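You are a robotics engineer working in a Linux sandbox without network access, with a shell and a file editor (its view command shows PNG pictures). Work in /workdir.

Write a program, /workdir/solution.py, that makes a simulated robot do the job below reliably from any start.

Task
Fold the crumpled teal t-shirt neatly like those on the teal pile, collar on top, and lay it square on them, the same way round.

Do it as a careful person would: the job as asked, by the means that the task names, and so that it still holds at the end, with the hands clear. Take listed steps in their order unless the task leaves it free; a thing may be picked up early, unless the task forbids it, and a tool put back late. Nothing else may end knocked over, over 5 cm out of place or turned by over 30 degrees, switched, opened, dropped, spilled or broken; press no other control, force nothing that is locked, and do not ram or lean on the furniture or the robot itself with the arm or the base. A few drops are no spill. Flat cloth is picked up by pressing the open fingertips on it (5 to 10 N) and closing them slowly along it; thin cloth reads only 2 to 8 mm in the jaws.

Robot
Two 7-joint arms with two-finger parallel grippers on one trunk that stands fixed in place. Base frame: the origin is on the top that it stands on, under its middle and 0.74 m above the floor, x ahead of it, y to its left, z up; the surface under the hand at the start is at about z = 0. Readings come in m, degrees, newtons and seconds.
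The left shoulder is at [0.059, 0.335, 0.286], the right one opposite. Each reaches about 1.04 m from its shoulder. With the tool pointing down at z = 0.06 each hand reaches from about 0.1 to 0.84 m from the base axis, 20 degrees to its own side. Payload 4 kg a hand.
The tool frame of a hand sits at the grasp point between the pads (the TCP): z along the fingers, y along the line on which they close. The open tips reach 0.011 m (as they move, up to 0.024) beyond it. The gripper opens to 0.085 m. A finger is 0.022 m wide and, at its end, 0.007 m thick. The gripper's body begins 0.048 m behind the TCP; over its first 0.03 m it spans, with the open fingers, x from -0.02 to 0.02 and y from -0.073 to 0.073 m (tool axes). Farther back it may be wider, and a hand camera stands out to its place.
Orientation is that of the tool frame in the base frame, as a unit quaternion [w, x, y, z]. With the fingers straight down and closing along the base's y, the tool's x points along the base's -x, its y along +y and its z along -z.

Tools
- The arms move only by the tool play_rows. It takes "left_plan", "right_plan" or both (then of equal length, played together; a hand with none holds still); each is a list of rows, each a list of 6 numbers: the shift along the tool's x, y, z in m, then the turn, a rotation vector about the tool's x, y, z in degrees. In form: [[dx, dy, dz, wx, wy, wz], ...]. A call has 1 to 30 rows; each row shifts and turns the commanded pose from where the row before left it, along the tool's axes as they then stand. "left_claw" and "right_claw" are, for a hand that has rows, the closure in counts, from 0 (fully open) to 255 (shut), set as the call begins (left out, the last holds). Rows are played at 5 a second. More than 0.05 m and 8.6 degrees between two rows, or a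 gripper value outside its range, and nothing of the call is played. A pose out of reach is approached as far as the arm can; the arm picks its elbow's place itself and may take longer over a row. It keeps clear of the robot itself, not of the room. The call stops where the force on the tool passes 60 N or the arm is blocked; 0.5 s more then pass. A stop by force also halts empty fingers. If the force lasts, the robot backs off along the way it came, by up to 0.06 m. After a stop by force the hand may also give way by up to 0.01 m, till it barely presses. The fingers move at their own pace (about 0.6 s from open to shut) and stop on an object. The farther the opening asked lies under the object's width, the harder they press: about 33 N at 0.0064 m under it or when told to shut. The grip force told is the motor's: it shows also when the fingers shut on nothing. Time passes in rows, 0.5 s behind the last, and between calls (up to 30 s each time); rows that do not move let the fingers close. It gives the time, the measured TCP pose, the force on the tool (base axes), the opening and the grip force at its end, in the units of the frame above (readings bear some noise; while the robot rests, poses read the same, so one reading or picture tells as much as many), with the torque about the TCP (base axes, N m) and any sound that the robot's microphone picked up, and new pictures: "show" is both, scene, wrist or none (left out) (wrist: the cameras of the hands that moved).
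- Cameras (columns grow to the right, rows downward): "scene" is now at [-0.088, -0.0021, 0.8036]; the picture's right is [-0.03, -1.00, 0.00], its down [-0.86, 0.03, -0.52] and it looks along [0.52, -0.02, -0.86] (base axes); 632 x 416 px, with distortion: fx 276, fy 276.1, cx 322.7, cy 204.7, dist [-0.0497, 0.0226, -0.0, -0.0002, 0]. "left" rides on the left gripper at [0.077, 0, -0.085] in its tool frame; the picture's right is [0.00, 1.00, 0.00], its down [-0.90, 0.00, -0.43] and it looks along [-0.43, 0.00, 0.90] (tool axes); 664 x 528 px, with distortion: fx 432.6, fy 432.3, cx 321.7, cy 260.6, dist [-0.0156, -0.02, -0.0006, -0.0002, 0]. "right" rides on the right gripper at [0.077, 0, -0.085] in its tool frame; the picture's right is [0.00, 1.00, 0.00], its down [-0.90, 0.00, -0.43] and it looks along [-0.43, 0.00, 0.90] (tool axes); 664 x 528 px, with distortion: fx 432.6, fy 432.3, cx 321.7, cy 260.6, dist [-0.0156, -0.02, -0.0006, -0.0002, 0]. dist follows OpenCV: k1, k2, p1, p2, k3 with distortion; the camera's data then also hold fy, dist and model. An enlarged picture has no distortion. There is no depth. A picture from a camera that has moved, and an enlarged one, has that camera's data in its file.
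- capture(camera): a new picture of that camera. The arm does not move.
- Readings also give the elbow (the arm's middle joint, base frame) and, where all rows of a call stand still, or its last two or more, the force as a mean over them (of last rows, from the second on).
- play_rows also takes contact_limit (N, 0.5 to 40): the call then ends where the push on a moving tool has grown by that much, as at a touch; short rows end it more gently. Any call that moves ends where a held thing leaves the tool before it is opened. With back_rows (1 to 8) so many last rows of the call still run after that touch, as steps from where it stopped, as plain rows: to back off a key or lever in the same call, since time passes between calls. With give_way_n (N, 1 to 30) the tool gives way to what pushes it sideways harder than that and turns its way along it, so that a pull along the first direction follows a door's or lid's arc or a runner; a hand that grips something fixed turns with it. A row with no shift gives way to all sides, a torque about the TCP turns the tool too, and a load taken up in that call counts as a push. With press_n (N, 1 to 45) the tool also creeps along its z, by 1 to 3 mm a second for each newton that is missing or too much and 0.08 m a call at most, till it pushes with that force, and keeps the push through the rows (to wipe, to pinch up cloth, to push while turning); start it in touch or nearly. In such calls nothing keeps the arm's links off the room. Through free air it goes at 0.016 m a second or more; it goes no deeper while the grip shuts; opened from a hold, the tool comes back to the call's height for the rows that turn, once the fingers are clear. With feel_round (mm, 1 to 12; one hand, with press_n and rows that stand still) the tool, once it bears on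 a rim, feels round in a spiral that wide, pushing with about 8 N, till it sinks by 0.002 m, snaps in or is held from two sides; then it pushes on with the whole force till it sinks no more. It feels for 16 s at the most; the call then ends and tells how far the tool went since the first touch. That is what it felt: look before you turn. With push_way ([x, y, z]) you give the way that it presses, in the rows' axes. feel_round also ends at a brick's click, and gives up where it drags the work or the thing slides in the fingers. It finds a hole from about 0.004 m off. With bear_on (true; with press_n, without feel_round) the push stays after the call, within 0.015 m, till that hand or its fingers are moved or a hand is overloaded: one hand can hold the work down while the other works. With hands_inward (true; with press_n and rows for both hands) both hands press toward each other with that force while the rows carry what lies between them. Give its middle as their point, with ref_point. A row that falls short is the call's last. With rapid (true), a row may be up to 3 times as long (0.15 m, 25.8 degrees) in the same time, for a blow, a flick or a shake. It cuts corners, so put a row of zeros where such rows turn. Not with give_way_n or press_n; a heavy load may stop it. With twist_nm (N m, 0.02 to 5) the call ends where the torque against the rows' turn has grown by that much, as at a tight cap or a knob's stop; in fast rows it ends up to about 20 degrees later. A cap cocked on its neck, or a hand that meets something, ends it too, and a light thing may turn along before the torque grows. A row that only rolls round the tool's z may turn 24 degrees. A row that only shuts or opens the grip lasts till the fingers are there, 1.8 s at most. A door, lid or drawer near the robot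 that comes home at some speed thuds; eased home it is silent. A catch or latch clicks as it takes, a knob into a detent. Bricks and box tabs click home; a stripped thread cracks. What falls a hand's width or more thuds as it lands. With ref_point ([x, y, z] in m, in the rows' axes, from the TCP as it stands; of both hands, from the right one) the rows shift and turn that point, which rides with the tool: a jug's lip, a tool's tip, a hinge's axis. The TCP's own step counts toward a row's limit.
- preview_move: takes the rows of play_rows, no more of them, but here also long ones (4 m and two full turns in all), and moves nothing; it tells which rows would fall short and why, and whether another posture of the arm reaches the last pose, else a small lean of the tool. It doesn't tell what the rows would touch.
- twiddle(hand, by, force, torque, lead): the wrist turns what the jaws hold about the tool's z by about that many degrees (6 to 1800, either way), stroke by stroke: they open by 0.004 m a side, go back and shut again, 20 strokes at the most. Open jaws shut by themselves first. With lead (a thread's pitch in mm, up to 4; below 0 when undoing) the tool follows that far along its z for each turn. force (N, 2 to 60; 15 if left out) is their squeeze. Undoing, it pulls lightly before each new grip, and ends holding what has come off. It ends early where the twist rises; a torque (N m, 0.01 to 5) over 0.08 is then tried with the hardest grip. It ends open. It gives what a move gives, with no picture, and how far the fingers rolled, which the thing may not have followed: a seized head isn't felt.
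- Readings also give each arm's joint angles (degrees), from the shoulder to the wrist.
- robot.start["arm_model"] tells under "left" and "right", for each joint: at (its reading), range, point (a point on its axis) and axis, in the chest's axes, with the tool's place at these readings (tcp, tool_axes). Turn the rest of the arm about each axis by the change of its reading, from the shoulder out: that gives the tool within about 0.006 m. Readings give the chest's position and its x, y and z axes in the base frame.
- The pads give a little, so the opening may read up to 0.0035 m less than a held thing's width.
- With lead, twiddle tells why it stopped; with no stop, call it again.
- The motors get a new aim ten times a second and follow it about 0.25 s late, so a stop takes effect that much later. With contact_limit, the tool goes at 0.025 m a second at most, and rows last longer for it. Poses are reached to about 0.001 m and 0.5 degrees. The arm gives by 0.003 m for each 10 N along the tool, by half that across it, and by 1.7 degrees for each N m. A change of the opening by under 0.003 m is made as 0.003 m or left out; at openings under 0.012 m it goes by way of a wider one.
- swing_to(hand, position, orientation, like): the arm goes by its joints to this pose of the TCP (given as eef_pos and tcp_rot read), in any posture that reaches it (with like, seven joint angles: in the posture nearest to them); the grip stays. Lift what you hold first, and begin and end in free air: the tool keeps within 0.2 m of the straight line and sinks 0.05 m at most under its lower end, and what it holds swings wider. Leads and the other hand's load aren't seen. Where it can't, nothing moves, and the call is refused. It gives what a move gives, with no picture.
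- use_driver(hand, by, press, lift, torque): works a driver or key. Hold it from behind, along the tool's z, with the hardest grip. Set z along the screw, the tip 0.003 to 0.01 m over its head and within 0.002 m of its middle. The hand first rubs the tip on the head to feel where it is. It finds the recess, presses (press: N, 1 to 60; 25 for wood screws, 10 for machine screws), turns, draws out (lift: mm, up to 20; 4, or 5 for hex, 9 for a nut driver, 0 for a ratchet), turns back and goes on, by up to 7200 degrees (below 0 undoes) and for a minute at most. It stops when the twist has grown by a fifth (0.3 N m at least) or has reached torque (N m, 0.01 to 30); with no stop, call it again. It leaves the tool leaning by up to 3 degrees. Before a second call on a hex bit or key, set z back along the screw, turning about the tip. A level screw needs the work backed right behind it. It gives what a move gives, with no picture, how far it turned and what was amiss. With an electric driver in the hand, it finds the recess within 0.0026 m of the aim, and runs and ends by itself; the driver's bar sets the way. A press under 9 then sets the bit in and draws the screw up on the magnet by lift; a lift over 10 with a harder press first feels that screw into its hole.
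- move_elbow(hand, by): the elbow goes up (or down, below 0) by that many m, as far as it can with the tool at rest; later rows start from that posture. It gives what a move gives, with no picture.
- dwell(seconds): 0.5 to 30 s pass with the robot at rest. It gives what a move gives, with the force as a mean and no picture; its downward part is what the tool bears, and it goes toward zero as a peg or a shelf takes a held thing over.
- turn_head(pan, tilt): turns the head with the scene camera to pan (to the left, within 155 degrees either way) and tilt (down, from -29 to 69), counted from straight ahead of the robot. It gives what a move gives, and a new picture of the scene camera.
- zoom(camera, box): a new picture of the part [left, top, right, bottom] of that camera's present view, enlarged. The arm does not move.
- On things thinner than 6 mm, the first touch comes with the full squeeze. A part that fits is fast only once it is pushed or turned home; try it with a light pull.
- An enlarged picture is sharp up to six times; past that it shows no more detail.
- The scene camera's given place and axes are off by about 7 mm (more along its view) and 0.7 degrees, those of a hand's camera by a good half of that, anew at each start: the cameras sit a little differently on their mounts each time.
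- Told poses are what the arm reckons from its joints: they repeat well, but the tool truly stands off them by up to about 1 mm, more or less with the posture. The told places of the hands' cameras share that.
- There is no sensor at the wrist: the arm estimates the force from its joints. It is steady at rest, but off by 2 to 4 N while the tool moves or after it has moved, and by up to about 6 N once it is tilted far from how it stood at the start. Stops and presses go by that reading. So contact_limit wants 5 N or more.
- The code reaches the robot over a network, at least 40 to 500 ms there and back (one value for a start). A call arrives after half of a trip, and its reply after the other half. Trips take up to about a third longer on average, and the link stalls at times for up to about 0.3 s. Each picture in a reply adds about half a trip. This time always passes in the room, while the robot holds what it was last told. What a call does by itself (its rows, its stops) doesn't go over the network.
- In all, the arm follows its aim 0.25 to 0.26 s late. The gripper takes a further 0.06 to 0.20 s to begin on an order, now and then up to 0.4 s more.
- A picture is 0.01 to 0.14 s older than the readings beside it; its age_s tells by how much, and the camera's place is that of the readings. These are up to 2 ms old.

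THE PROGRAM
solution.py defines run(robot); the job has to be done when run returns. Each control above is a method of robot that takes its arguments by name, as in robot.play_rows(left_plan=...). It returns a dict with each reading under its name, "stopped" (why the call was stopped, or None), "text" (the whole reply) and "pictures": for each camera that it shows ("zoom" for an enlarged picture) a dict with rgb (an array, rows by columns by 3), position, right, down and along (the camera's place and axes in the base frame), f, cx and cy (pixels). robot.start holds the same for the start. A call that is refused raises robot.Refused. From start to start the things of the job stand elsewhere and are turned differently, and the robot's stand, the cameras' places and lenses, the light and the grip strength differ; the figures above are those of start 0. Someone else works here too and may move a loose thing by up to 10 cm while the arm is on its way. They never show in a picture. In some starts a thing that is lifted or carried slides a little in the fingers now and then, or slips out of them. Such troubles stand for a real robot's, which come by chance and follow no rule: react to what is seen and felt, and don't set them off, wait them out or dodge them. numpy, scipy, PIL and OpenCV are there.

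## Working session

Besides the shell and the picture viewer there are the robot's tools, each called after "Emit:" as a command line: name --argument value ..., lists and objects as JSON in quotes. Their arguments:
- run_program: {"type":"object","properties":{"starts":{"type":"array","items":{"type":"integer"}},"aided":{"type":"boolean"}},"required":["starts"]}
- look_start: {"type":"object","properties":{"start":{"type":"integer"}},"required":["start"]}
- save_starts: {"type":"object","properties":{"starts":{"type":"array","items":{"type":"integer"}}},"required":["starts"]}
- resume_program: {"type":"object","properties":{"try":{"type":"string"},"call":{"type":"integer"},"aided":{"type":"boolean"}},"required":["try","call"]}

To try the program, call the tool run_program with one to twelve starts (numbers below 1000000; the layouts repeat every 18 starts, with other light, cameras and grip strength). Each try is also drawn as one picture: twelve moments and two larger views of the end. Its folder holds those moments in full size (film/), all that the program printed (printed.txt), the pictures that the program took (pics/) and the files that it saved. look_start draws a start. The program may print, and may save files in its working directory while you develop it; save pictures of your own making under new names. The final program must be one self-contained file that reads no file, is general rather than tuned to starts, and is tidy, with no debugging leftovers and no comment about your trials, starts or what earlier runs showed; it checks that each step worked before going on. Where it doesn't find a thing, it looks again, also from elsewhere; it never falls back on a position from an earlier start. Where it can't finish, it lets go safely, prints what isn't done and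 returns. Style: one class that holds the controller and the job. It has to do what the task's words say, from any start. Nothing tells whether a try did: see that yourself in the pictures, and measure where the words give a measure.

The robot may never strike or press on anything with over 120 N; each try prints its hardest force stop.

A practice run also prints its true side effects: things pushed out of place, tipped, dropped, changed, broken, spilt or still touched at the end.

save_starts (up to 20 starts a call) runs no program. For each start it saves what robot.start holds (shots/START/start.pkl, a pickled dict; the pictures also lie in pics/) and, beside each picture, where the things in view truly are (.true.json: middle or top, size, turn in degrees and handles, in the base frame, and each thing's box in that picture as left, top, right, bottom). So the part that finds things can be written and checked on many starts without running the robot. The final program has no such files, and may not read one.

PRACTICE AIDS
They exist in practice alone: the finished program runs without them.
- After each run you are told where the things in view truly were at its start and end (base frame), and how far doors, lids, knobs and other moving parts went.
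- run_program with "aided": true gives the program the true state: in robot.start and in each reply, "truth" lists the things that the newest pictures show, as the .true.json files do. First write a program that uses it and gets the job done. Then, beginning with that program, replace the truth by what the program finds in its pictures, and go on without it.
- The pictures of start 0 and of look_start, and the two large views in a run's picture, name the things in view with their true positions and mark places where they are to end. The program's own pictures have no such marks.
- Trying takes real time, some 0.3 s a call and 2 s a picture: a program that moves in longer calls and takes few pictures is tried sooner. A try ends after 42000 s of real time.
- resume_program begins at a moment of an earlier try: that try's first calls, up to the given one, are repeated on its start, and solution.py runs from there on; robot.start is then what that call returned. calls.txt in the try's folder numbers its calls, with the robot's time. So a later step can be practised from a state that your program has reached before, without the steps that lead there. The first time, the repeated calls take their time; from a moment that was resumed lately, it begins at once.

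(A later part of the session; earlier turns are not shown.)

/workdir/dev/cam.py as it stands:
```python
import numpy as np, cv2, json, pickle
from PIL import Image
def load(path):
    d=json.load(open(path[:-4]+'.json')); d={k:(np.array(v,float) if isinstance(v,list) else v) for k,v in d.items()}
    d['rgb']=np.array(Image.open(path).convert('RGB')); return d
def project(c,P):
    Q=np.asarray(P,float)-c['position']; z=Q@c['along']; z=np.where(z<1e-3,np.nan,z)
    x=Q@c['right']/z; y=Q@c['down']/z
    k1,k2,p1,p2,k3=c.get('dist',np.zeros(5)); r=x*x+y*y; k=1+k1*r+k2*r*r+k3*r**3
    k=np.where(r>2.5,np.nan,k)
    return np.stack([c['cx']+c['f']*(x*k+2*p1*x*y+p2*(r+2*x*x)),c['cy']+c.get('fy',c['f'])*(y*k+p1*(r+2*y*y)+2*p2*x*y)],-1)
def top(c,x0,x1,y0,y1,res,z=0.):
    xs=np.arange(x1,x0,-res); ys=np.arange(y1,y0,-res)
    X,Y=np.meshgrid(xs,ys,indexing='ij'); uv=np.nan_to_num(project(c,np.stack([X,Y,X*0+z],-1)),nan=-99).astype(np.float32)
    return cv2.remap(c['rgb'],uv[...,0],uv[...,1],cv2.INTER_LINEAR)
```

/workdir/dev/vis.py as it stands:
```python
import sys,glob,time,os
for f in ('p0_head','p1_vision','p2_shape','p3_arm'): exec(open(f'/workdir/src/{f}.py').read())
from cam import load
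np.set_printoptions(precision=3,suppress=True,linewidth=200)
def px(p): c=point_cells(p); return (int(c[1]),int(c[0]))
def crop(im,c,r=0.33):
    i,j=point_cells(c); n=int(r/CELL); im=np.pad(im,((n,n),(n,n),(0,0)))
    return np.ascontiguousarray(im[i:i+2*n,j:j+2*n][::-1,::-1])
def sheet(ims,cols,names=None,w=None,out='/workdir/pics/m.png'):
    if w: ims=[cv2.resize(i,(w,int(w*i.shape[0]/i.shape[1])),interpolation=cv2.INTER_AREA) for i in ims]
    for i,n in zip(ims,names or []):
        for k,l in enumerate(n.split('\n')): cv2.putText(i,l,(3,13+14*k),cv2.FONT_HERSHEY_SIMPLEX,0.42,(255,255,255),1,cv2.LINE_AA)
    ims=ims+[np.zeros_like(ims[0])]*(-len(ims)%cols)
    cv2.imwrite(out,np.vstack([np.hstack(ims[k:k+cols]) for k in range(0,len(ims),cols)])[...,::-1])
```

Emit:
run_program --starts '[378,380,382,391,385,393,397,413,404,417,419,420]' --aided true

```text
start 378: the program ran to its end; ended at 387 s after 146 calls; force stops 0; side effects: none; picture: runs/009_start378/film.png
truly, at the start (base frame, m): teal t-shirt middle [0.361, 0.02, 0.026], its own corners (two of the hem, then the upper outer ends) [[0.344, 0.029, 0.001], [0.37, -0.033, 0.001], [0.387, -0.071, 0.005], [0.305, 0.101, 0.001]], the middle of its top edge [0.346, -0.094, 0.001], 23% lying open; folded teal t-shirt middle [0.332, 0.443, 0.031], turned 91.0 degrees; folded teal t-shirt middle [0.334, 0.44, 0.01], turned 89.0 degrees
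truly, at the end (base frame, m): teal t-shirt middle [0.343, 0.436, 0.057], its own corners (two of the hem, then the upper outer ends) [[0.259, 0.404, 0.047], [0.274, 0.523, 0.057], [0.325, 0.408, 0.066], [0.274, 0.45, 0.055]], the middle of its top edge [0.23, 0.446, 0.044], 28% lying open; folded teal t-shirt middle [0.332, 0.443, 0.031], turned 91.0 degrees; folded teal t-shirt middle [0.334, 0.44, 0.01], turned 89.0 degrees
The shirt lies folded on the pile.
survey out tip cuff hem shrug sleeves side side hem pile pile 385.9

start 380: the program ran to its end; ended at 390 s after 165 calls; force stops 0; side effects: none; picture: runs/009_start380/film.png
truly, at the start (base frame, m): teal t-shirt middle [0.241, 0.077, 0.026], its own corners (two of the hem, then the upper outer ends) [[0.222, 0.078, 0.001], [0.272, 0.034, 0.001], [0.304, 0.006, 0.005], [0.156, 0.126, 0.001]], the middle of its top edge [0.277, -0.032, 0.001], 24% lying open; folded teal t-shirt middle [0.232, 0.543, 0.031], turned 91.0 degrees; folded teal t-shirt middle [0.234, 0.54, 0.01], turned 89.0 degrees
truly, at the end (base frame, m): teal t-shirt middle [0.33, -0.002, 0.037], its own corners (two of the hem, then the upper outer ends) [[0.315, -0.006, 0.002], [0.332, 0.033, 0.001], [0.26, -0.014, 0.055], [0.313, -0.024, 0.009]], the middle of its top edge [0.211, 0.015, 0.021], 17% lying open; folded teal t-shirt middle [0.232, 0.543, 0.031], turned 91.0 degrees; folded teal t-shirt middle [0.234, 0.54, 0.01], turned 89.0 degrees
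survey out tip cuff hem shrug sleeves side side hem pile pile pile go 389.5

start 382: the program ran to its end; ended at 403 s after 150 calls; force stops 0; side effects: child tee is still touched; picture: runs/009_start382/film.png
truly, at the start (base frame, m): teal t-shirt middle [0.225, -0.24, 0.026], its own corners (two of the hem, then the upper outer ends) [[0.241, -0.25, 0.001], [0.219, -0.187, 0.001], [0.204, -0.148, 0.005], [0.276, -0.325, 0.001]], the middle of its top edge [0.246, -0.127, 0.001], 24% lying open; folded teal t-shirt middle [0.168, -0.643, 0.031], turned -89.0 degrees; folded teal t-shirt middle [0.166, -0.64, 0.01], turned -91.0 degrees
truly, at the end (base frame, m): teal t-shirt middle [0.387, -0.042, 0.007], its own corners (two of the hem, then the upper outer ends) [[0.309, 0.165, 0.012], [0.496, 0.13, 0.001], [0.456, -0.123, 0.017], [0.165, -0.131, 0.01]], the middle of its top edge [0.39, -0.235, 0.002], 76% lying open
GUARD 150 403.2
survey out tip hem hem hem hem shrug sleeves side hem 403.2

start 391: the program ran to its end; ended at 403 s after 143 calls; force stops 0; side effects: none; picture: runs/009_start391/film.png
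truly, at the start (base frame, m): teal t-shirt middle [0.182, 0.077, 0.026], its own corners (two of the hem, then the upper outer ends) [[0.176, 0.095, 0.001], [0.153, 0.032, 0.001], [0.139, -0.008, 0.005], [0.196, 0.174, 0.001]], the middle of its top edge [0.094, 0.003, 0.001], 24% lying open; folded teal t-shirt middle [0.548, 0.361, 0.031], turned 46.0 degrees; folded teal t-shirt middle [0.547, 0.358, 0.01], turned 44.0 degrees; clothes peg middle [0.435, 0.838, 0.005], turned 77.0 degrees
truly, at the end (base frame, m): teal t-shirt middle [0.35, 0.085, 0.008], its own corners (two of the hem, then the upper outer ends) [[0.379, -0.147, 0.02], [0.145, 0.014, 0.013], [0.268, 0.266, 0.006], [0.532, 0.098, 0.001]], the middle of its top edge [0.422, 0.241, 0.002], 72% lying open; folded teal t-shirt middle [0.548, 0.361, 0.031], turned 46.0 degrees; folded teal t-shirt middle [0.547, 0.358, 0.01], turned 44.0 degrees
GUARD 143 402.7
survey out tip hem hem hem hem shrug sleeves hem shrug 402.7

start 385: the program ran to its end; ended at 401 s after 156 calls; force stops 0; side effects: none; picture: runs/009_start385/film.png
truly, at the start (base frame, m): teal t-shirt middle [0.246, 0.003, 0.026], its own corners (two of the hem, then the upper outer ends) [[0.228, 0.009, 0.001], [0.264, -0.047, 0.001], [0.287, -0.083, 0.005], [0.177, 0.074, 0.001]], the middle of its top edge [0.251, -0.112, 0.001], 24% lying open; folded teal t-shirt middle [0.282, 0.393, 0.031], turned 91.0 degrees; folded teal t-shirt middle [0.284, 0.39, 0.01], turned 89.0 degrees
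truly, at the end (base frame, m): teal t-shirt middle [0.313, -0.077, 0.005], its own corners (two of the hem, then the upper outer ends) [[0.202, 0.145, 0.002], [0.492, 0.085, 0.007], [0.453, -0.187, 0.012], [0.105, -0.11, 0.001]], the middle of its top edge [0.279, -0.263, 0.002], 85% lying open; folded teal t-shirt middle [0.282, 0.393, 0.031], turned 91.0 degrees; folded teal t-shirt middle [0.284, 0.39, 0.01], turned 89.0 degrees
GUARD 156 400.9
survey out tip cuff hem hem hem shrug sleeves hem shrug sleeves 400.9

start 393: the program ran to its end; ended at 402 s after 168 calls; force stops 0; side effects: none; picture: runs/009_start393/film.png
truly, at the start (base frame, m): teal t-shirt middle [0.306, -0.278, 0.026], its own corners (two of the hem, then the upper outer ends) [[0.287, -0.277, 0.001], [0.338, -0.321, 0.001], [0.37, -0.348, 0.005], [0.22, -0.23, 0.001]], the middle of its top edge [0.344, -0.387, 0.001], 24% lying open; folded teal t-shirt middle [0.332, 0.143, 0.031], turned 91.0 degrees; folded teal t-shirt middle [0.334, 0.14, 0.01], turned 89.0 degrees
truly, at the end (base frame, m): teal t-shirt middle [0.364, -0.139, 0.008], its own corners (two of the hem, then the upper outer ends) [[0.179, 0.025, 0.01], [0.474, 0.034, 0.01], [0.541, -0.178, 0.001], [0.213, -0.274, 0.004]], the middle of its top edge [0.409, -0.325, 0.002], 78% lying open; folded teal t-shirt middle [0.323, 0.164, 0.031], turned 75.0 degrees; folded teal t-shirt middle [0.337, 0.162, 0.01], turned 82.0 degrees
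Starting this step again: the shirt has been moved
Starting this step again: the shirt has been moved
Starting this step again: the shirt has been moved
Starting this step again: the shirt has been moved
Starting this step again: the shirt has been moved
Starting this step again: the shirt has been moved
Starting this step again: the shirt has been moved
Starting this step again: the shirt has been moved
GUARD 168 401.5
survey out tip out tip cuff hem hem hem hem go hem go out go out go out go out go out go out go 401.5

start 397: the program ran to its end; ended at 351 s after 157 calls; force stops 0; side effects: child tee is still touched; picture: runs/009_start397/film.png
truly, at the start (base frame, m): teal t-shirt middle [0.345, -0.022, 0.026], its own corners (two of the hem, then the upper outer ends) [[0.328, -0.013, 0.001], [0.358, -0.073, 0.001], [0.377, -0.111, 0.005], [0.284, 0.056, 0.001]], the middle of its top edge [0.338, -0.136, 0.001], 24% lying open; folded teal t-shirt middle [0.332, 0.343, 0.031], turned 91.0 degrees; folded teal t-shirt middle [0.334, 0.34, 0.01], turned 89.0 degrees
truly, at the end (base frame, m): teal t-shirt middle [0.369, -0.046, 0.019], its own corners (two of the hem, then the upper outer ends) [[0.316, 0.096, 0.002], [0.297, 0.148, 0.002], [0.299, 0.013, 0.014], [0.357, -0.146, 0.011]], the middle of its top edge [0.422, -0.189, 0.087], 34% lying open; folded teal t-shirt middle [0.332, 0.344, 0.031], turned 92.0 degrees; folded teal t-shirt middle [0.334, 0.34, 0.01], turned 89.0 degrees
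GUARD 157 351.1
survey out tip cuff cuff out tip out tip out tip cuff out 351.1

start 413: the program ran to its end; ended at 401 s after 163 calls; force stops 0; side effects: child tee is still touched; picture: runs/009_start413/film.png
truly, at the start (base frame, m): teal t-shirt middle [0.154, -0.154, 0.026], its own corners (two of the hem, then the upper outer ends) [[0.17, -0.163, 0.001], [0.145, -0.101, 0.001], [0.128, -0.063, 0.005], [0.209, -0.236, 0.001]], the middle of its top edge [0.17, -0.04, 0.001], 24% lying open; folded teal t-shirt middle [0.168, -0.543, 0.031], turned -89.0 degrees; folded teal t-shirt middle [0.166, -0.54, 0.01], turned -91.0 degrees
truly, at the end (base frame, m): teal t-shirt middle [0.31, -0.53, 0.198], its own corners (two of the hem, then the upper outer ends) [[0.297, -0.419, 0.101], [0.301, -0.602, 0.119], [0.298, -0.577, 0.2], [0.3, -0.497, 0.096]], the middle of its top edge [0.319, -0.552, 0.079], 12% lying open; folded teal t-shirt middle [0.168, -0.543, 0.031], turned -89.0 degrees; folded teal t-shirt middle [0.166, -0.54, 0.01], turned -91.0 degrees
GUARD 163 400.6
survey out tip cuff hem hem back hem back side side hem pile 400.6

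start 404: the program ran to its end; ended at 402 s after 151 calls; force stops 0; side effects: none; picture: runs/009_start404/film.png
truly, at the start (base frame, m): teal t-shirt middle [0.29, -0.053, 0.026], its own corners (two of the hem, then the upper outer ends) [[0.275, -0.041, 0.001], [0.288, -0.107, 0.001], [0.296, -0.148, 0.005], [0.252, 0.038, 0.001]], the middle of its top edge [0.251, -0.162, 0.001], 24% lying open; folded teal t-shirt middle [0.282, 0.393, 0.031], turned 91.0 degrees; folded teal t-shirt middle [0.284, 0.39, 0.01], turned 89.0 degrees
truly, at the end (base frame, m): teal t-shirt middle [0.289, 0.384, 0.055], its own corners (two of the hem, then the upper outer ends) [[0.217, 0.322, 0.056], [0.197, 0.447, 0.05], [0.27, 0.376, 0.063], [0.255, 0.374, 0.054]], the middle of its top edge [0.169, 0.384, 0.043], 31% lying open; folded teal t-shirt middle [0.284, 0.39, 0.01], turned 89.0 degrees
GUARD 151 402.1
survey out tip cuff hem hem back side side hem pile pile 402.1

start 417: the program ran to its end; ended at 340 s after 127 calls; force stops 0; side effects: none; picture: runs/009_start417/film.png
truly, at the start (base frame, m): teal t-shirt middle [0.266, -0.137, 0.026], its own corners (two of the hem, then the upper outer ends) [[0.247, -0.139, 0.001], [0.302, -0.177, 0.001], [0.337, -0.2, 0.005], [0.175, -0.099, 0.001]], the middle of its top edge [0.315, -0.242, 0.001], 24% lying open
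truly, at the end (base frame, m): teal t-shirt middle [0.286, 0.293, 0.055], its own corners (two of the hem, then the upper outer ends) [[0.185, 0.235, 0.046], [0.193, 0.361, 0.045], [0.252, 0.357, 0.051], [0.268, 0.273, 0.052]], the middle of its top edge [0.174, 0.277, 0.043], 29% lying open; folded teal t-shirt middle [0.284, 0.29, 0.01], turned 88.0 degrees
The shirt lies folded on the pile.
survey out tip hem hem side side hem pile pile 339.7

start 419: the program ran to its end; ended at 347 s after 142 calls; force stops 0; side effects: none; picture: runs/009_start419/film.png
truly, at the start (base frame, m): teal t-shirt middle [0.341, -0.166, 0.026], its own corners (two of the hem, then the upper outer ends) [[0.326, -0.154, 0.001], [0.342, -0.219, 0.001], [0.353, -0.26, 0.005], [0.298, -0.077, 0.001]], the middle of its top edge [0.309, -0.276, 0.001], 24% lying open
truly, at the end (base frame, m): teal t-shirt middle [0.361, -0.111, 0.034], its own corners (two of the hem, then the upper outer ends) [[0.345, -0.154, 0.003], [0.307, -0.075, 0.001], [0.352, -0.11, 0.032], [0.332, -0.148, 0.028]], the middle of its top edge [0.337, -0.13, 0.022], 17% lying open; folded teal t-shirt middle [0.332, 0.243, 0.031], turned 91.0 degrees; folded teal t-shirt middle [0.334, 0.24, 0.01], turned 89.0 degrees
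survey out tip cuff hem side side hem pile pile pile go 346.5

start 420: the program ran to its end; ended at 338 s after 140 calls; force stops 0; side effects: none; picture: runs/009_start420/film.png
truly, at the start (base frame, m): teal t-shirt middle [0.295, 0.105, 0.026], its own corners (two of the hem, then the upper outer ends) [[0.276, 0.109, 0.001], [0.318, 0.057, 0.001], [0.345, 0.024, 0.005], [0.219, 0.168, 0.001]], the middle of its top edge [0.311, -0.009, 0.001], 24% lying open; folded teal t-shirt middle [0.282, 0.543, 0.031], turned 91.0 degrees; folded teal t-shirt middle [0.284, 0.54, 0.01], turned 89.0 degrees
truly, at the end (base frame, m): teal t-shirt middle [0.334, 0.002, 0.034], its own corners (two of the hem, then the upper outer ends) [[0.292, 0.009, 0.001], [0.246, 0.003, 0.002], [0.287, 0.03, 0.014], [0.281, -0.017, 0.049]], the middle of its top edge [0.227, 0.011, 0.023], 18% lying open; folded teal t-shirt middle [0.282, 0.543, 0.031], turned 91.0 degrees; folded teal t-shirt middle [0.284, 0.54, 0.01], turned 89.0 degrees
survey out tip cuff hem side side hem pile pile pile go 337.6
```

```bash
cd /workdir; ls runs | tail -14; ls runs/009_start378 runs/009_start378/pics | head -60; cat dev/lg.sh; cat dev/chk.py; cat dev/looks.py
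```

```text
008_start60
008_start85
009_start378
009_start380
009_start382
009_start385
009_start391
009_start393
009_start397
009_start404
009_start413
009_start417
009_start419
009_start420
runs/009_start378:
calls.txt
film
film.png
log.txt
mounts.pkl
pics
printed.txt
solution.py

runs/009_start378/pics:
000_left.json
000_left.png
000_right.json
000_right.png
000_scene.json
000_scene.png
001_scene.json
001_scene.png
004_left.json
004_left.png
005_right.json
005_right.png
007_left.json
007_left.png
009_right.json
009_right.png
011_left.json
011_left.png
012_right.json
012_right.png
016_zoom.json
016_zoom.png
018_zoom.json
018_zoom.png
019_scene.json
019_scene.png
021_left.json
021_left.png
024_left.json
024_left.png
028_zoom.json
028_zoom.png
030_zoom.json
030_zoom.png
033_zoom.json
033_zoom.png
039_zoom.json
039_zoom.png
042_zoom.json
042_zoom.png
049_zoom.json
049_zoom.png
056_zoom.json
056_zoom.png
057_zoom.json
057_zoom.png
059_zoom.json
059_zoom.png
066_zoom.json
#!/bin/bash
# lg.sh run start [from-pattern] : compact log
d=/workdir/runs/$1_start$2/log.txt
awk -v p="${3:-.}" '$0~p{on=1} on' $d | grep -v '^[0-9]* \(t=\|zoom\|capture\|swing_to\|turn_head\)' | grep -v '^   \(line\|spread\|flat\):' | sed -e "s/{'own_corners.*lies_open'/open/" | uniq | cut -c1-${4:-200}
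import sys,re,glob,pickle
from vis import *
run=sys.argv[1]; ims=[]; names=[]
for st in sys.argv[2:]:
    d=f'/workdir/runs/{run}_start{st}'; M=pickle.load(open(d+'/mounts.pkl','rb')); n={'left':0,'right':0}; step=''; pile=None
    F={h:sorted(glob.glob(d+f'/pics/*_{h}.png'),key=lambda f:int(f.split('/')[-1].split('_')[0])) for h in n}
    for h in n: F[h]=[f for f in F[h] if not f.split('/')[-1].startswith('000')]
    for ln in open(d+'/log.txt'):
        if ln.startswith('== '): step=ln[3:].strip()
        if ln.startswith('   pile'): pile=eval(ln[8:ln.index('}')+1])
        m=re.match(r"\d+ capture {'camera': '(left|right)'",ln)
        if m:
            n[m[1]]+=1
            if step in('check_pile','put_on_pile'):
                p=remounted(load(F[m[1]][n[m[1]]-1]),M[m[1]]); z=pile['top']+(0.012 if step=='check_pile' else -0.008); im=top_view(p,z)
                P=min(cloth_patches(im),key=lambda q:distance(cell_points(np.argwhere(q).mean(0)),pile['centre'])); S=shape_of(P,im)
                e=spot(S.edge-pile['centre'],0,-pile['angle'])
                print(st,step,'ext',e.min(0).round(3),e.max(0).round(3),'beyond',(abs(e)-[pile['length']/2,pile['width']/2]).max().round(3),'printed',round(S.printed,5),'mark',(S.marks.mean(0)-pile['mark']).round(3))
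                ims.append(cv2.resize(crop(im,np.array(pile['centre']),.17),(380,380),interpolation=cv2.INTER_CUBIC)); names.append(f'{st} {step}')
sheet(ims,4,names)
"""looks.py run start[,start..] [size] [from] : top views of every LOOK, a row per start"""
import sys,re,glob,pickle,cv2,numpy as np
from vis import *
from cam import load
run=sys.argv[1]; size=int(sys.argv[3]) if len(sys.argv)>3 else 170; first=sys.argv[4] if len(sys.argv)>4 else None; half=float(sys.argv[5]) if len(sys.argv)>5 else .33
rows=[]
for st in sys.argv[2].split(','):
    d=f'/workdir/runs/{run}_start{st}'; M=pickle.load(open(d+'/mounts.pkl','rb')); row=[]; step='start'; on=first in(None,'-')
    L=open(d+'/log.txt').read().split('\n')[:600]
    Z=sorted(glob.glob(d+'/pics/*_zoom.png'),key=lambda f:int(f.split('/')[-1].split('_')[0])); nz=0
    for i,ln in enumerate(L):
        nz+=bool(re.match(r'\d+ zoom',ln))
        if ln.startswith('== '): step=ln[3:].replace('spread_by_','').replace('take_','')
        if ln.startswith('TROUBLE'): step+='!'
        m=re.match(r'\s+LOOK (\d+)',ln)
        if m:
            if first and (first in step or (first=='hem' and 'let_go' in step)): on=True
            if not on: continue
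            f=Z[nz-1]; p=remounted(load(f),M['scene']); im=top_view(p,0.004)
            P=cloth_patches(im); c=re.search(r"at=(\[.*?\])",ln)
            c=np.array(eval(c[1])) if c else np.array([.33,0])
            P=min(P,key=lambda q:distance(cell_points(np.argwhere(q).mean(0)),c)); c=np.argwhere(P); c=(c.min(0)+c.max(0))//2; h=int(half/CELL)
            im=np.pad(im,((h,h),(h,h),(0,0)))[c[0]:c[0]+2*h,c[1]:c[1]+2*h][::-1,::-1]
            im=cv2.resize(im,(size,size),interpolation=cv2.INTER_AREA if size<2*h else cv2.INTER_CUBIC); cv2.putText(im,f'{st}:{m[1]} {step}',(2,11),0,.38,(255,255,255),1); row.append(im)
    rows.append(row)
n=min(max(map(len,rows)),1700//size); out=[]
for r in rows:
    for k in range(0,len(r),n): q=r[k:k+n]; out.append(np.hstack(q+[np.zeros((size,size,3),np.uint8)]*(n-len(q))))
cv2.imwrite('/workdir/pics/m.png',np.vstack(out)[...,::-1])
```

View /workdir/runs/009_start378/film.png

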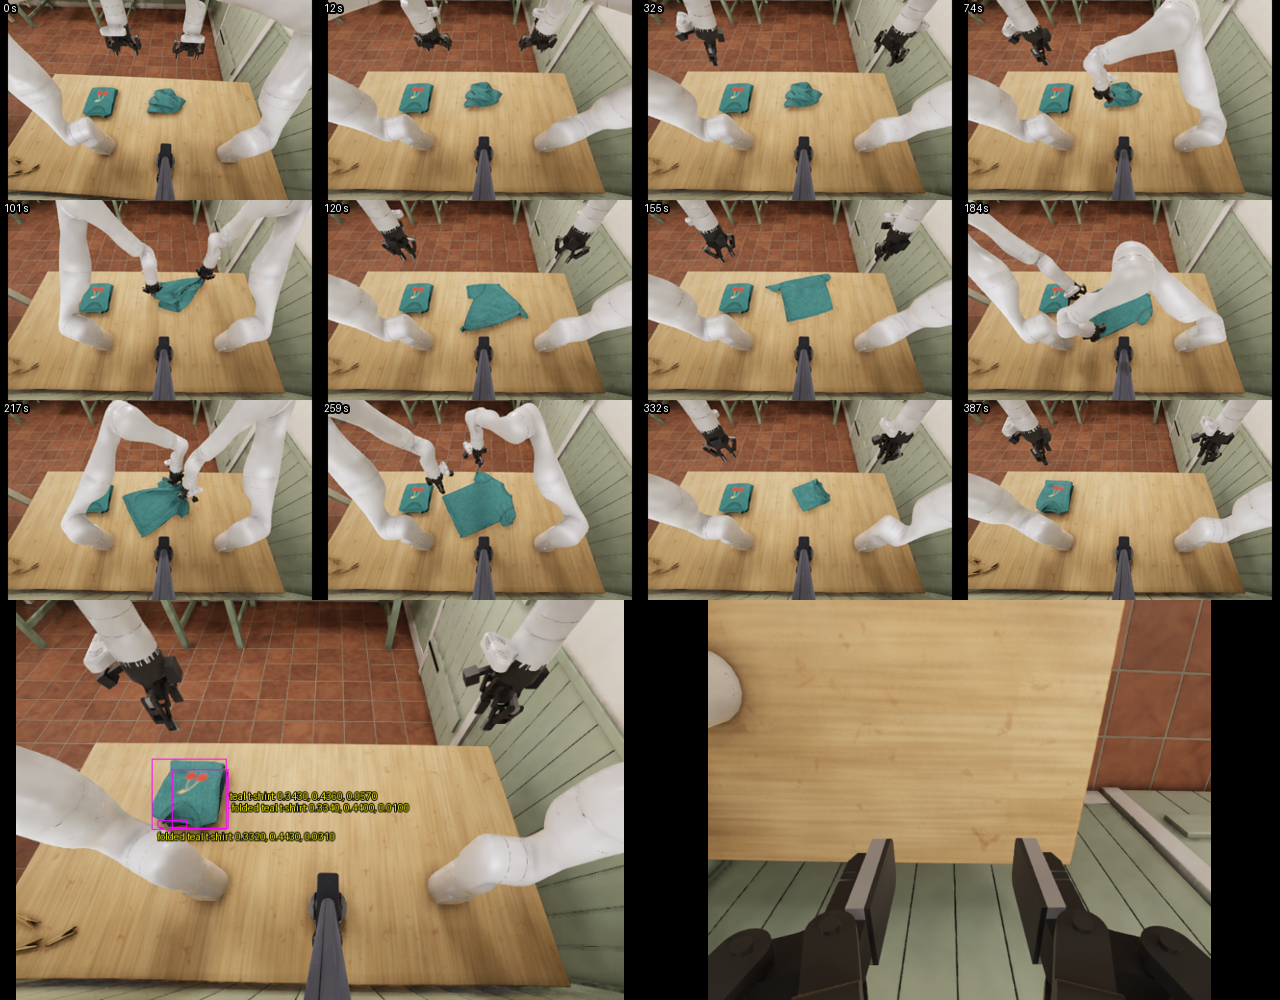

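```bash
cd /workdir/dev; for s in 378 380 382 391 385 393 397 413 404 417 419 420; do echo "$s $(grep -o 't=[0-9.]* w=[0-9]*' ../runs/009_start$s/log.txt | tail -1)"; done; python3 chk.py 009 378 380 404 417 419 420
```

```text
378 t=383.5 w=6503
380 t=389.5 w=6487
382 t=403.2 w=7327
391 t=402.7 w=6830
385 t=400.9 w=7250
393 t=401.5 w=6158
397 t=351.1 w=8201
413 t=400.6 w=6566
404 t=399.4 w=6642
417 t=335.5 w=5913
419 t=346.5 w=5672
420 t=337.6 w=5445
378 put_on_pile ext [-0.111 -0.091] [0.11  0.091] beyond 0.0 printed 0.00128 mark [-0. -0.]
378 check_pile ext [-0.114 -0.1  ] [0.121 0.106] beyond 0.015 printed 0.00115 mark [-0.015 -0.021]
380 put_on_pile ext [-0.111 -0.091] [0.11  0.091] beyond 0.0 printed 0.00121 mark [ 0. -0.]
380 check_pile ext [-0.114 -0.115] [0.129 0.101] beyond 0.024 printed 0.00107 mark [-0.024  0.007]
404 put_on_pile ext [-0.11  -0.091] [0.111 0.091] beyond 0.001 printed 0.00135 mark [ 0.    -0.001]
404 check_pile ext [-0.112 -0.101] [0.123 0.113] beyond 0.022 printed 0.0012 mark [-0.021 -0.014]
417 put_on_pile ext [-0.112 -0.1  ] [0.112 0.086] beyond 0.009 printed 0.00109 mark [0.001 0.006]
417 check_pile ext [-0.114 -0.101] [0.119 0.112] beyond 0.02 printed 0.00059 mark [-0.006 -0.004]
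419 put_on_pile ext [-0.111 -0.092] [0.11  0.089] beyond 0.001 printed 0.00135 mark [0.001 0.002]
419 check_pile ext [-0.105 -0.12 ] [0.128 0.11 ] beyond 0.029 printed 0.00121 mark [-0.032  0.014]
420 put_on_pile ext [-0.111 -0.091] [0.111 0.092] beyond 0.001 printed 0.00112 mark [-0.    -0.001]
420 check_pile ext [-0.114 -0.11 ] [0.128 0.1  ] beyond 0.018 printed 0.00081 mark [-0.03   0.013]
```

View /workdir/pics/m.png

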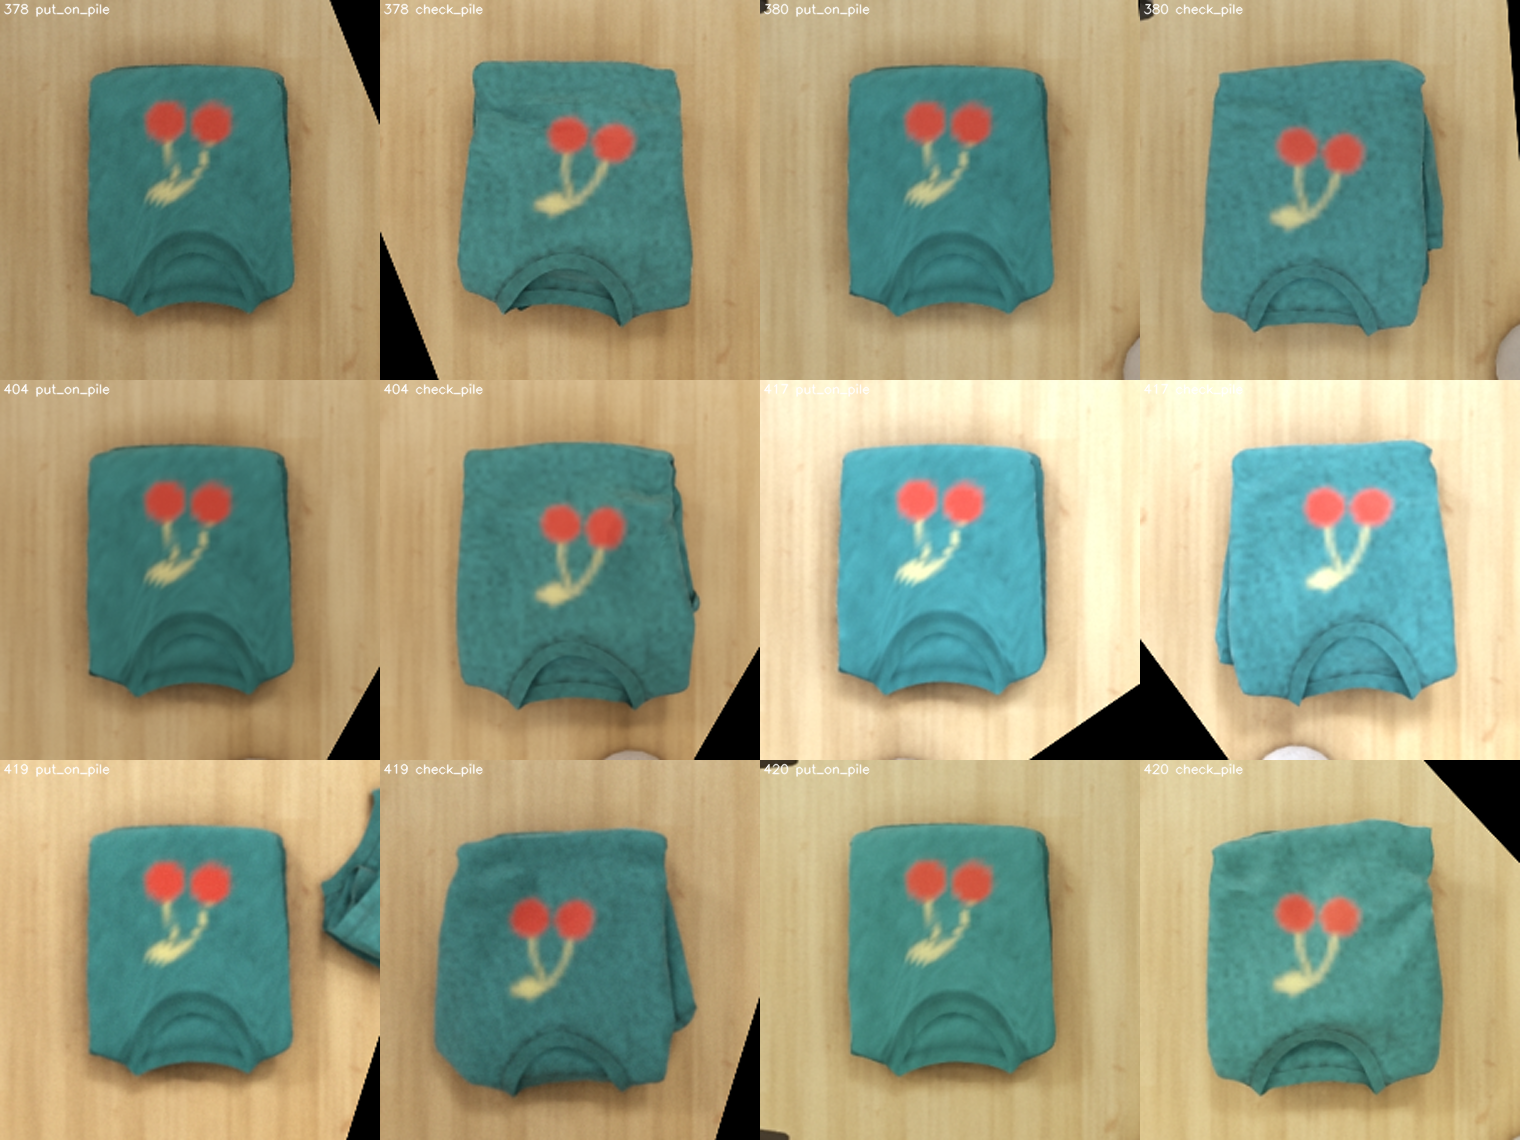

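```bash
cd /workdir/dev; for s in 378 380 404 417 419 420; do echo "=== $s"; ./lg.sh 009 $s spread_by_hem 420 | grep -v "not clear"; done
```

```text
=== 378
== spread_by_hem
   front_faces_robot True
   LOOK 70 at=[0.312, 0.035] area=0.131 print=0.0000 open: 0.88, 'top_z': 0.036}
   FRAME o=[0.216 0.215] a=-62.9 L=0.416 W=0.314 neck=0.014 res=2.3 left=[157. 157. 160. 204. 152.] right=[154. 157. 159. 189. 141.] out=[48, 37] drop=[19. 16.]
   folding cost 2.9367588831104054
== shrug
   LOOK 80 at=[0.31, 0.041] area=0.110 print=0.0000 open: 0.75, 'top_z': 0.037}
   FRAME o=[0.218 0.206] a=-60.0 L=0.418 W=0.300 neck=0.002 res=13.6 left=[157. 149. 123. 145.  61.] right=[154. 149. 135. 165.  97.] out=[25, 19] drop=[52. 47.]
== pull_sleeves
   LOOK 92 at=[0.317, 0.025] area=0.139 print=0.0000 open: 0.93, 'top_z': 0.027}
   FRAME o=[0.218 0.207] a=-63.2 L=0.418 W=0.315 neck=0.012 res=2.1 left=[158. 158. 162. 245. 158.] right=[155. 158. 162. 209. 162.] out=[86, 48] drop=[15. 15.]
   folding cost 3.8949356829993222
== fold_side 1.0 0.103
   LOOK 104 at=[0.294, 0.02] area=0.114 print=0.0000 open: 0.77, 'top_z': 0.026}
   FRAME o=[0.206 0.213] a=-64.7 L=0.430 W=0.267 neck=0.044 res=2.5 left=[131. 134. 131. 135. 134.] right=[131. 134. 134. 181. 153.] out=[3, 55] drop=[19. 15.]
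== fold_side -1.0 0.048
   LOOK 115 at=[0.331, 0.041] area=0.076 print=0.0000 open: 0.52, 'top_z': 0.036}
   FRAME o=[0.236 0.232] a=-63.3 L=0.431 W=0.178 neck=-0.002 res=2.2 left=[85. 90. 86. 90. 91.] right=[86. 90. 91. 89. 94.] out=[3, 4] drop=[17. 16.]
== fold_hem
   LOOK 126 at=[0.372, -0.044] area=0.039 print=0.0000 open: 0.27, 'top_z': 0.044}
   FRAME o=[0.329 0.049] a=-65.0 L=0.214 W=0.189 neck=-0.002 res=3.0 left=[ 94.  94.  96.  94. 102.] right=[93. 94. 95. 98. 96.] out=[9, 3] drop=[21. 15.]
== put_on_pile
   pile {'centre': [0.335, 0.442], 'length': 0.22, 'width': 0.182, 'angle': 181.373, 'top': 0.038, 'mark': [0.394, 0.443], 'origin': [0.445, 0.445]} [([0.332, 0.443, 0.031], 91.0), ([0.334, 0.44, 0.01], 89.0)]
== check_pile
   END True {'name': 'teal t-shirt', 'centre': [0.343, 0.436, 0.057], 'corners': [[0.441, 0.518, 0.069], [0.246, 0.535, 0.051], [0.232, 0.335, 0.047], [0.439, 0.353, 0.059]], 'top_z': 0.076, 'own_corners': [[0.259, 0.404, 0.047], [0.274, 0.523, 0.057], [0.325, 0.408, 0.066], [0.274, 0.45, 0.055]], 'lies_open': 0.28, 'neck': [0.23, 0.446, 0.044]}
SAY The shirt lies folded on the pile.
=== 380
== spread_by_hem
   front_faces_robot True
   LOOK 73 at=[0.268, -0.056] area=0.131 print=0.0000 open: 0.87, 'top_z': 0.034}
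   FRAME o=[ 0.158 -0.225] a=56.3 L=0.420 W=0.312 neck=-0.002 res=5.5 left=[157. 156. 155. 195. 137.] right=[162. 155. 158. 188. 146.] out=[43, 45] drop=[25. 15.]
   folding cost 5.975177508718106
== shrug
   LOOK 84 at=[0.267, -0.065] area=0.111 print=0.0000 open: 0.74, 'top_z': 0.036}
   FRAME o=[ 0.163 -0.223] a=55.6 L=0.426 W=0.310 neck=0.006 res=9.9 left=[158. 154. 129. 164.  94.] right=[159. 154. 135. 149.  70.] out=[20, 16] drop=[55. 59.]
== pull_sleeves
   LOOK 94 at=[0.278, -0.044] area=0.138 print=0.0000 open: 0.93, 'top_z': 0.02}
   FRAME o=[ 0.167 -0.219] a=56.1 L=0.424 W=0.317 neck=0.000 res=4.4 left=[158. 158. 161. 228. 158.] right=[159. 159. 164. 200. 153.] out=[70, 51] drop=[25. 13.]
   folding cost 8.37211905491752
== fold_side 1.0 0.091
   LOOK 106 at=[0.305, -0.067] area=0.106 print=0.0000 open: 0.72, 'top_z': 0.024}
   FRAME o=[ 0.182 -0.233] a=54.3 L=0.429 W=0.249 neck=0.038 res=4.7 left=[122. 125. 126. 124. 125.] right=[127. 124. 127. 174. 121.] out=[1, 50] drop=[29. 14.]
== fold_side -1.0 0.057
   LOOK 118 at=[0.288, -0.055] area=0.077 print=0.0000 open: 0.52, 'top_z': 0.048}
   FRAME o=[ 0.165 -0.226] a=54.2 L=0.429 W=0.182 neck=0.002 res=4.1 left=[90. 91. 92. 91. 92.] right=[87. 91. 90. 90. 98.] out=[1, 11] drop=[23. 14.]
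== fold_hem
   LOOK 131 at=[0.346, 0.022] area=0.040 print=0.0000 open: 0.28, 'top_z': 0.043}
   FRAME o=[ 0.293 -0.065] a=58.5 L=0.215 W=0.194 neck=0.006 res=3.0 left=[98. 96. 97. 97. 95.] right=[96. 97. 97. 94. 96.] out=[1, 1] drop=[20. 15.]
== put_on_pile
   pile {'centre': [0.235, 0.542], 'length': 0.221, 'width': 0.182, 'angle': 181.656, 'top': 0.038, 'mark': [0.294, 0.542], 'origin': [0.346, 0.545]} [([0.232, 0.543, 0.031], 91.0), ([0.234, 0.54, 0.01], 89.0)]
== check_pile
== take_off_pile
== let_go
   LOOK 163 at=[0.327, -0.0] area=0.025 print=0.0012 open: 0.17, 'top_z': 0.099}
=== 404
== spread_by_hem
   front_faces_robot True
   LOOK 70 at=[0.293, -0.161] area=0.132 print=0.0000 open: 0.88, 'top_z': 0.038}
   FRAME o=[ 0.115 -0.05 ] a=-33.5 L=0.430 W=0.312 neck=0.008 res=4.5 left=[157. 156. 157. 190. 171.] right=[157. 156. 156. 176. 157.] out=[42, 22] drop=[24. 14.]
   folding cost 80.0
   fold_on False
== spread_by_hem
   front_faces_robot False
   LOOK 86 at=[0.322, -0.075] area=0.128 print=0.0000 open: 0.84, 'top_z': 0.033}
   FRAME o=[0.373 0.112] a=-106.7 L=0.402 W=0.320 neck=-0.002 res=2.9 left=[162. 160. 162. 198. 117.] right=[159. 160. 159. 180. 120.] out=[38, 22] drop=[16. 16.]
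   folding cost 6.894667583063302
== shrug_back
   LOOK 98 at=[0.315, -0.081] area=0.131 print=0.0000 open: 0.87, 'top_z': 0.028}
   FRAME o=[0.371 0.113] a=-108.5 L=0.413 W=0.314 neck=0.012 res=2.8 left=[158. 157. 151. 216. 134.] right=[161. 157. 155. 192. 108.] out=[66, 36] drop=[21. 17.]
   folding cost 3.7782081985907943
== fold_side 1.0 0.103
   LOOK 110 at=[0.293, -0.07] area=0.111 print=0.0000 open: 0.74, 'top_z': 0.028}
   FRAME o=[0.361 0.118] a=-109.9 L=0.415 W=0.267 neck=0.032 res=3.3 left=[130. 135. 137. 137. 135.] right=[135. 133. 135. 176. 108.] out=[1, 42] drop=[22. 17.]
== fold_side -1.0 0.045
   LOOK 120 at=[0.333, -0.083] area=0.076 print=0.0000 open: 0.51, 'top_z': 0.035}
   FRAME o=[0.398 0.118] a=-108.5 L=0.426 W=0.175 neck=-0.008 res=3.0 left=[82. 89. 93. 96. 96.] right=[83. 88. 90. 90. 93.] out=[3, 6] drop=[23. 15.]
== fold_hem
   LOOK 131 at=[0.302, -0.169] area=0.039 print=0.0000 open: 0.27, 'top_z': 0.042}
   FRAME o=[ 0.334 -0.071] a=-107.8 L=0.222 W=0.187 neck=-0.006 res=4.0 left=[97. 93. 94. 93. 93.] right=[94. 93. 93. 95. 94.] out=[4, 2] drop=[27. 14.]
== put_on_pile
   pile {'centre': [0.285, 0.391], 'length': 0.221, 'width': 0.182, 'angle': 181.254, 'top': 0.036, 'mark': [0.344, 0.392], 'origin': [0.395, 0.394]} [([0.282, 0.393, 0.031], 91.0), ([0.284, 0.39, 0.01], 89.0)]
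== check_pile
GUARD
=== 417
== spread_by_hem
   front_faces_robot False
   LOOK 56 at=[0.319, -0.075] area=0.133 print=0.0000 open: 0.88, 'top_z': 0.03}
   FRAME o=[0.369 0.12 ] a=-104.5 L=0.414 W=0.316 neck=0.012 res=7.1 left=[158. 158. 157. 215. 137.] right=[161. 158. 160. 222. 122.] out=[60, 63] drop=[18. 19.]
   fold_on False
== spread_by_hem
   front_faces_robot False
   LOOK 70 at=[0.307, -0.068] area=0.135 print=0.0000 open: 0.9, 'top_z': 0.034}
   FRAME o=[0.366 0.126] a=-107.0 L=0.416 W=0.319 neck=0.008 res=5.4 left=[164. 160. 161. 195. 156.] right=[158. 160. 161. 191. 141.] out=[39, 39] drop=[18. 20.]
   folding cost 4.084144837606658
== fold_side 1.0 0.099
   LOOK 82 at=[0.285, -0.055] area=0.111 print=0.0000 open: 0.74, 'top_z': 0.038}
   FRAME o=[0.355 0.141] a=-108.5 L=0.425 W=0.257 neck=0.036 res=5.4 left=[126. 128. 128. 131. 134.] right=[127. 129. 132. 169. 135.] out=[6, 44] drop=[17. 20.]
== fold_side -1.0 0.053
   LOOK 94 at=[0.319, -0.064] area=0.077 print=0.0000 open: 0.52, 'top_z': 0.037}
   FRAME o=[0.38  0.136] a=-107.3 L=0.430 W=0.184 neck=-0.004 res=5.2 left=[90. 92. 91. 93. 95.] right=[89. 92. 89. 86. 89.] out=[3, 4] drop=[15. 27.]
== fold_hem
   LOOK 105 at=[0.291, -0.161] area=0.039 print=0.0000 open: 0.27, 'top_z': 0.035}
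   FRAME o=[ 0.321 -0.059] a=-107.2 L=0.214 W=0.185 neck=0.000 res=4.4 left=[92. 92. 93. 93. 99.] right=[92. 91. 93. 94. 94.] out=[6, 1] drop=[8. 1.]
== put_on_pile
   pile {'centre': [0.285, 0.298], 'length': 0.222, 'width': 0.184, 'angle': 180.0, 'top': 0.037, 'mark': [0.345, 0.298], 'origin': [0.396, 0.298]} [([0.284, 0.297, 0.031], 90.0), ([0.284, 0.29, 0.01], 88.0)]
== check_pile
   END True {'name': 'teal t-shirt', 'centre': [0.286, 0.293, 0.055], 'corners': [[0.377, 0.38, 0.053], [0.175, 0.371, 0.065], [0.19, 0.19, 0.063], [0.385, 0.208, 0.062]], 'top_z': 0.075, 'own_corners': [[0.185, 0.235, 0.046], [0.193, 0.361, 0.045], [0.252, 0.357, 0.051], [0.268, 0.273, 0.052]], 'lies_open': 0.29, 'neck': [0.174, 0.277, 0.043]}
SAY The shirt lies folded on the pile.
=== 419
== spread_by_hem
   front_faces_robot True
   LOOK 71 at=[0.334, -0.082] area=0.135 print=0.0000 open: 0.9, 'top_z': 0.033}
   FRAME o=[ 0.232 -0.26 ] a=60.0 L=0.419 W=0.313 neck=-0.004 res=3.3 left=[161. 156. 156. 209. 148.] right=[158. 156. 157. 198. 159.] out=[53, 46] drop=[20. 16.]
   folding cost 4.630529316970907
== fold_side 1.0 0.086
   LOOK 82 at=[0.361, -0.105] area=0.103 print=0.0000 open: 0.69, 'top_z': 0.036}
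   FRAME o=[ 0.249 -0.279] a=58.2 L=0.424 W=0.236 neck=0.032 res=3.2 left=[117. 119. 121. 118. 120.] right=[120. 118. 118. 161. 129.] out=[1, 48] drop=[21. 17.]
== fold_side -1.0 0.061
   LOOK 93 at=[0.335, -0.096] area=0.078 print=0.0000 open: 0.53, 'top_z': 0.045}
   FRAME o=[ 0.233 -0.282] a=61.1 L=0.432 W=0.183 neck=0.006 res=2.9 left=[92. 92. 93. 93. 94.] right=[84. 92. 93. 92. 96.] out=[2, 4] drop=[19. 17.]
== fold_hem
   LOOK 106 at=[0.383, -0.014] area=0.039 print=0.0000 open: 0.28, 'top_z': 0.037}
   FRAME o=[ 0.34  -0.106] a=64.7 L=0.218 W=0.192 neck=0.000 res=4.0 left=[100.  98.  96.  95.  91.] right=[99. 98. 95. 92. 93.] out=[4, 4] drop=[12. 26.]
== put_on_pile
   pile {'centre': [0.335, 0.242], 'length': 0.22, 'width': 0.181, 'angle': 181.173, 'top': 0.039, 'mark': [0.394, 0.243], 'origin': [0.445, 0.244]} [([0.332, 0.243, 0.031], 91.0), ([0.334, 0.24, 0.01], 89.0)]
== check_pile
== take_off_pile
== let_go
   LOOK 140 at=[0.369, -0.115] area=0.027 print=0.0010 open: 0.17, 'top_z': 0.088}
=== 420
== spread_by_hem
   front_faces_robot True
   LOOK 72 at=[0.307, -0.054] area=0.132 print=0.0000 open: 0.88, 'top_z': 0.045}
   FRAME o=[ 0.198 -0.228] a=57.7 L=0.424 W=0.312 neck=0.006 res=3.1 left=[156. 156. 156. 187. 141.] right=[158. 156. 157. 200. 135.] out=[37, 44] drop=[22. 16.]
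   folding cost 5.56468887957065
== fold_side 1.0 0.097
   LOOK 83 at=[0.327, -0.072] area=0.107 print=0.0000 open: 0.72, 'top_z': 0.047}
   FRAME o=[ 0.211 -0.247] a=56.8 L=0.431 W=0.249 neck=0.042 res=3.0 left=[125. 125. 126. 127. 129.] right=[123. 125. 125. 175. 117.] out=[3, 51] drop=[24. 16.]
== fold_side -1.0 0.057
   LOOK 93 at=[0.305, -0.06] area=0.083 print=0.0000 open: 0.57, 'top_z': 0.05}
   FRAME o=[ 0.192 -0.24 ] a=57.1 L=0.433 W=0.193 neck=0.018 res=2.8 left=[ 97.  97. 100. 102. 104.] right=[91. 97. 98. 99. 96.] out=[5, 2] drop=[22. 16.]
== fold_hem
   LOOK 106 at=[0.354, 0.017] area=0.043 print=0.0000 open: 0.3, 'top_z': 0.042}
   FRAME o=[ 0.304 -0.073] a=60.5 L=0.218 W=0.209 neck=0.018 res=2.7 left=[104. 104. 104. 105. 104.] right=[105. 105. 104. 106. 104.] out=[1, 2] drop=[19. 16.]
== put_on_pile
   pile {'centre': [0.284, 0.542], 'length': 0.222, 'width': 0.183, 'angle': 181.583, 'top': 0.034, 'mark': [0.344, 0.542], 'origin': [0.395, 0.545]} [([0.282, 0.543, 0.031], 91.0), ([0.284, 0.54, 0.01], 89.0)]
== check_pile
== take_off_pile
== let_go
   LOOK 138 at=[0.332, 0.0] area=0.027 print=0.0004 open: 0.18, 'top_z': 0.091}
```

```bash
cd /workdir/dev; python3 looks.py 009 378,380,382,391,385,404,413 210 hem 0.28
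```

```text
(no output)
```

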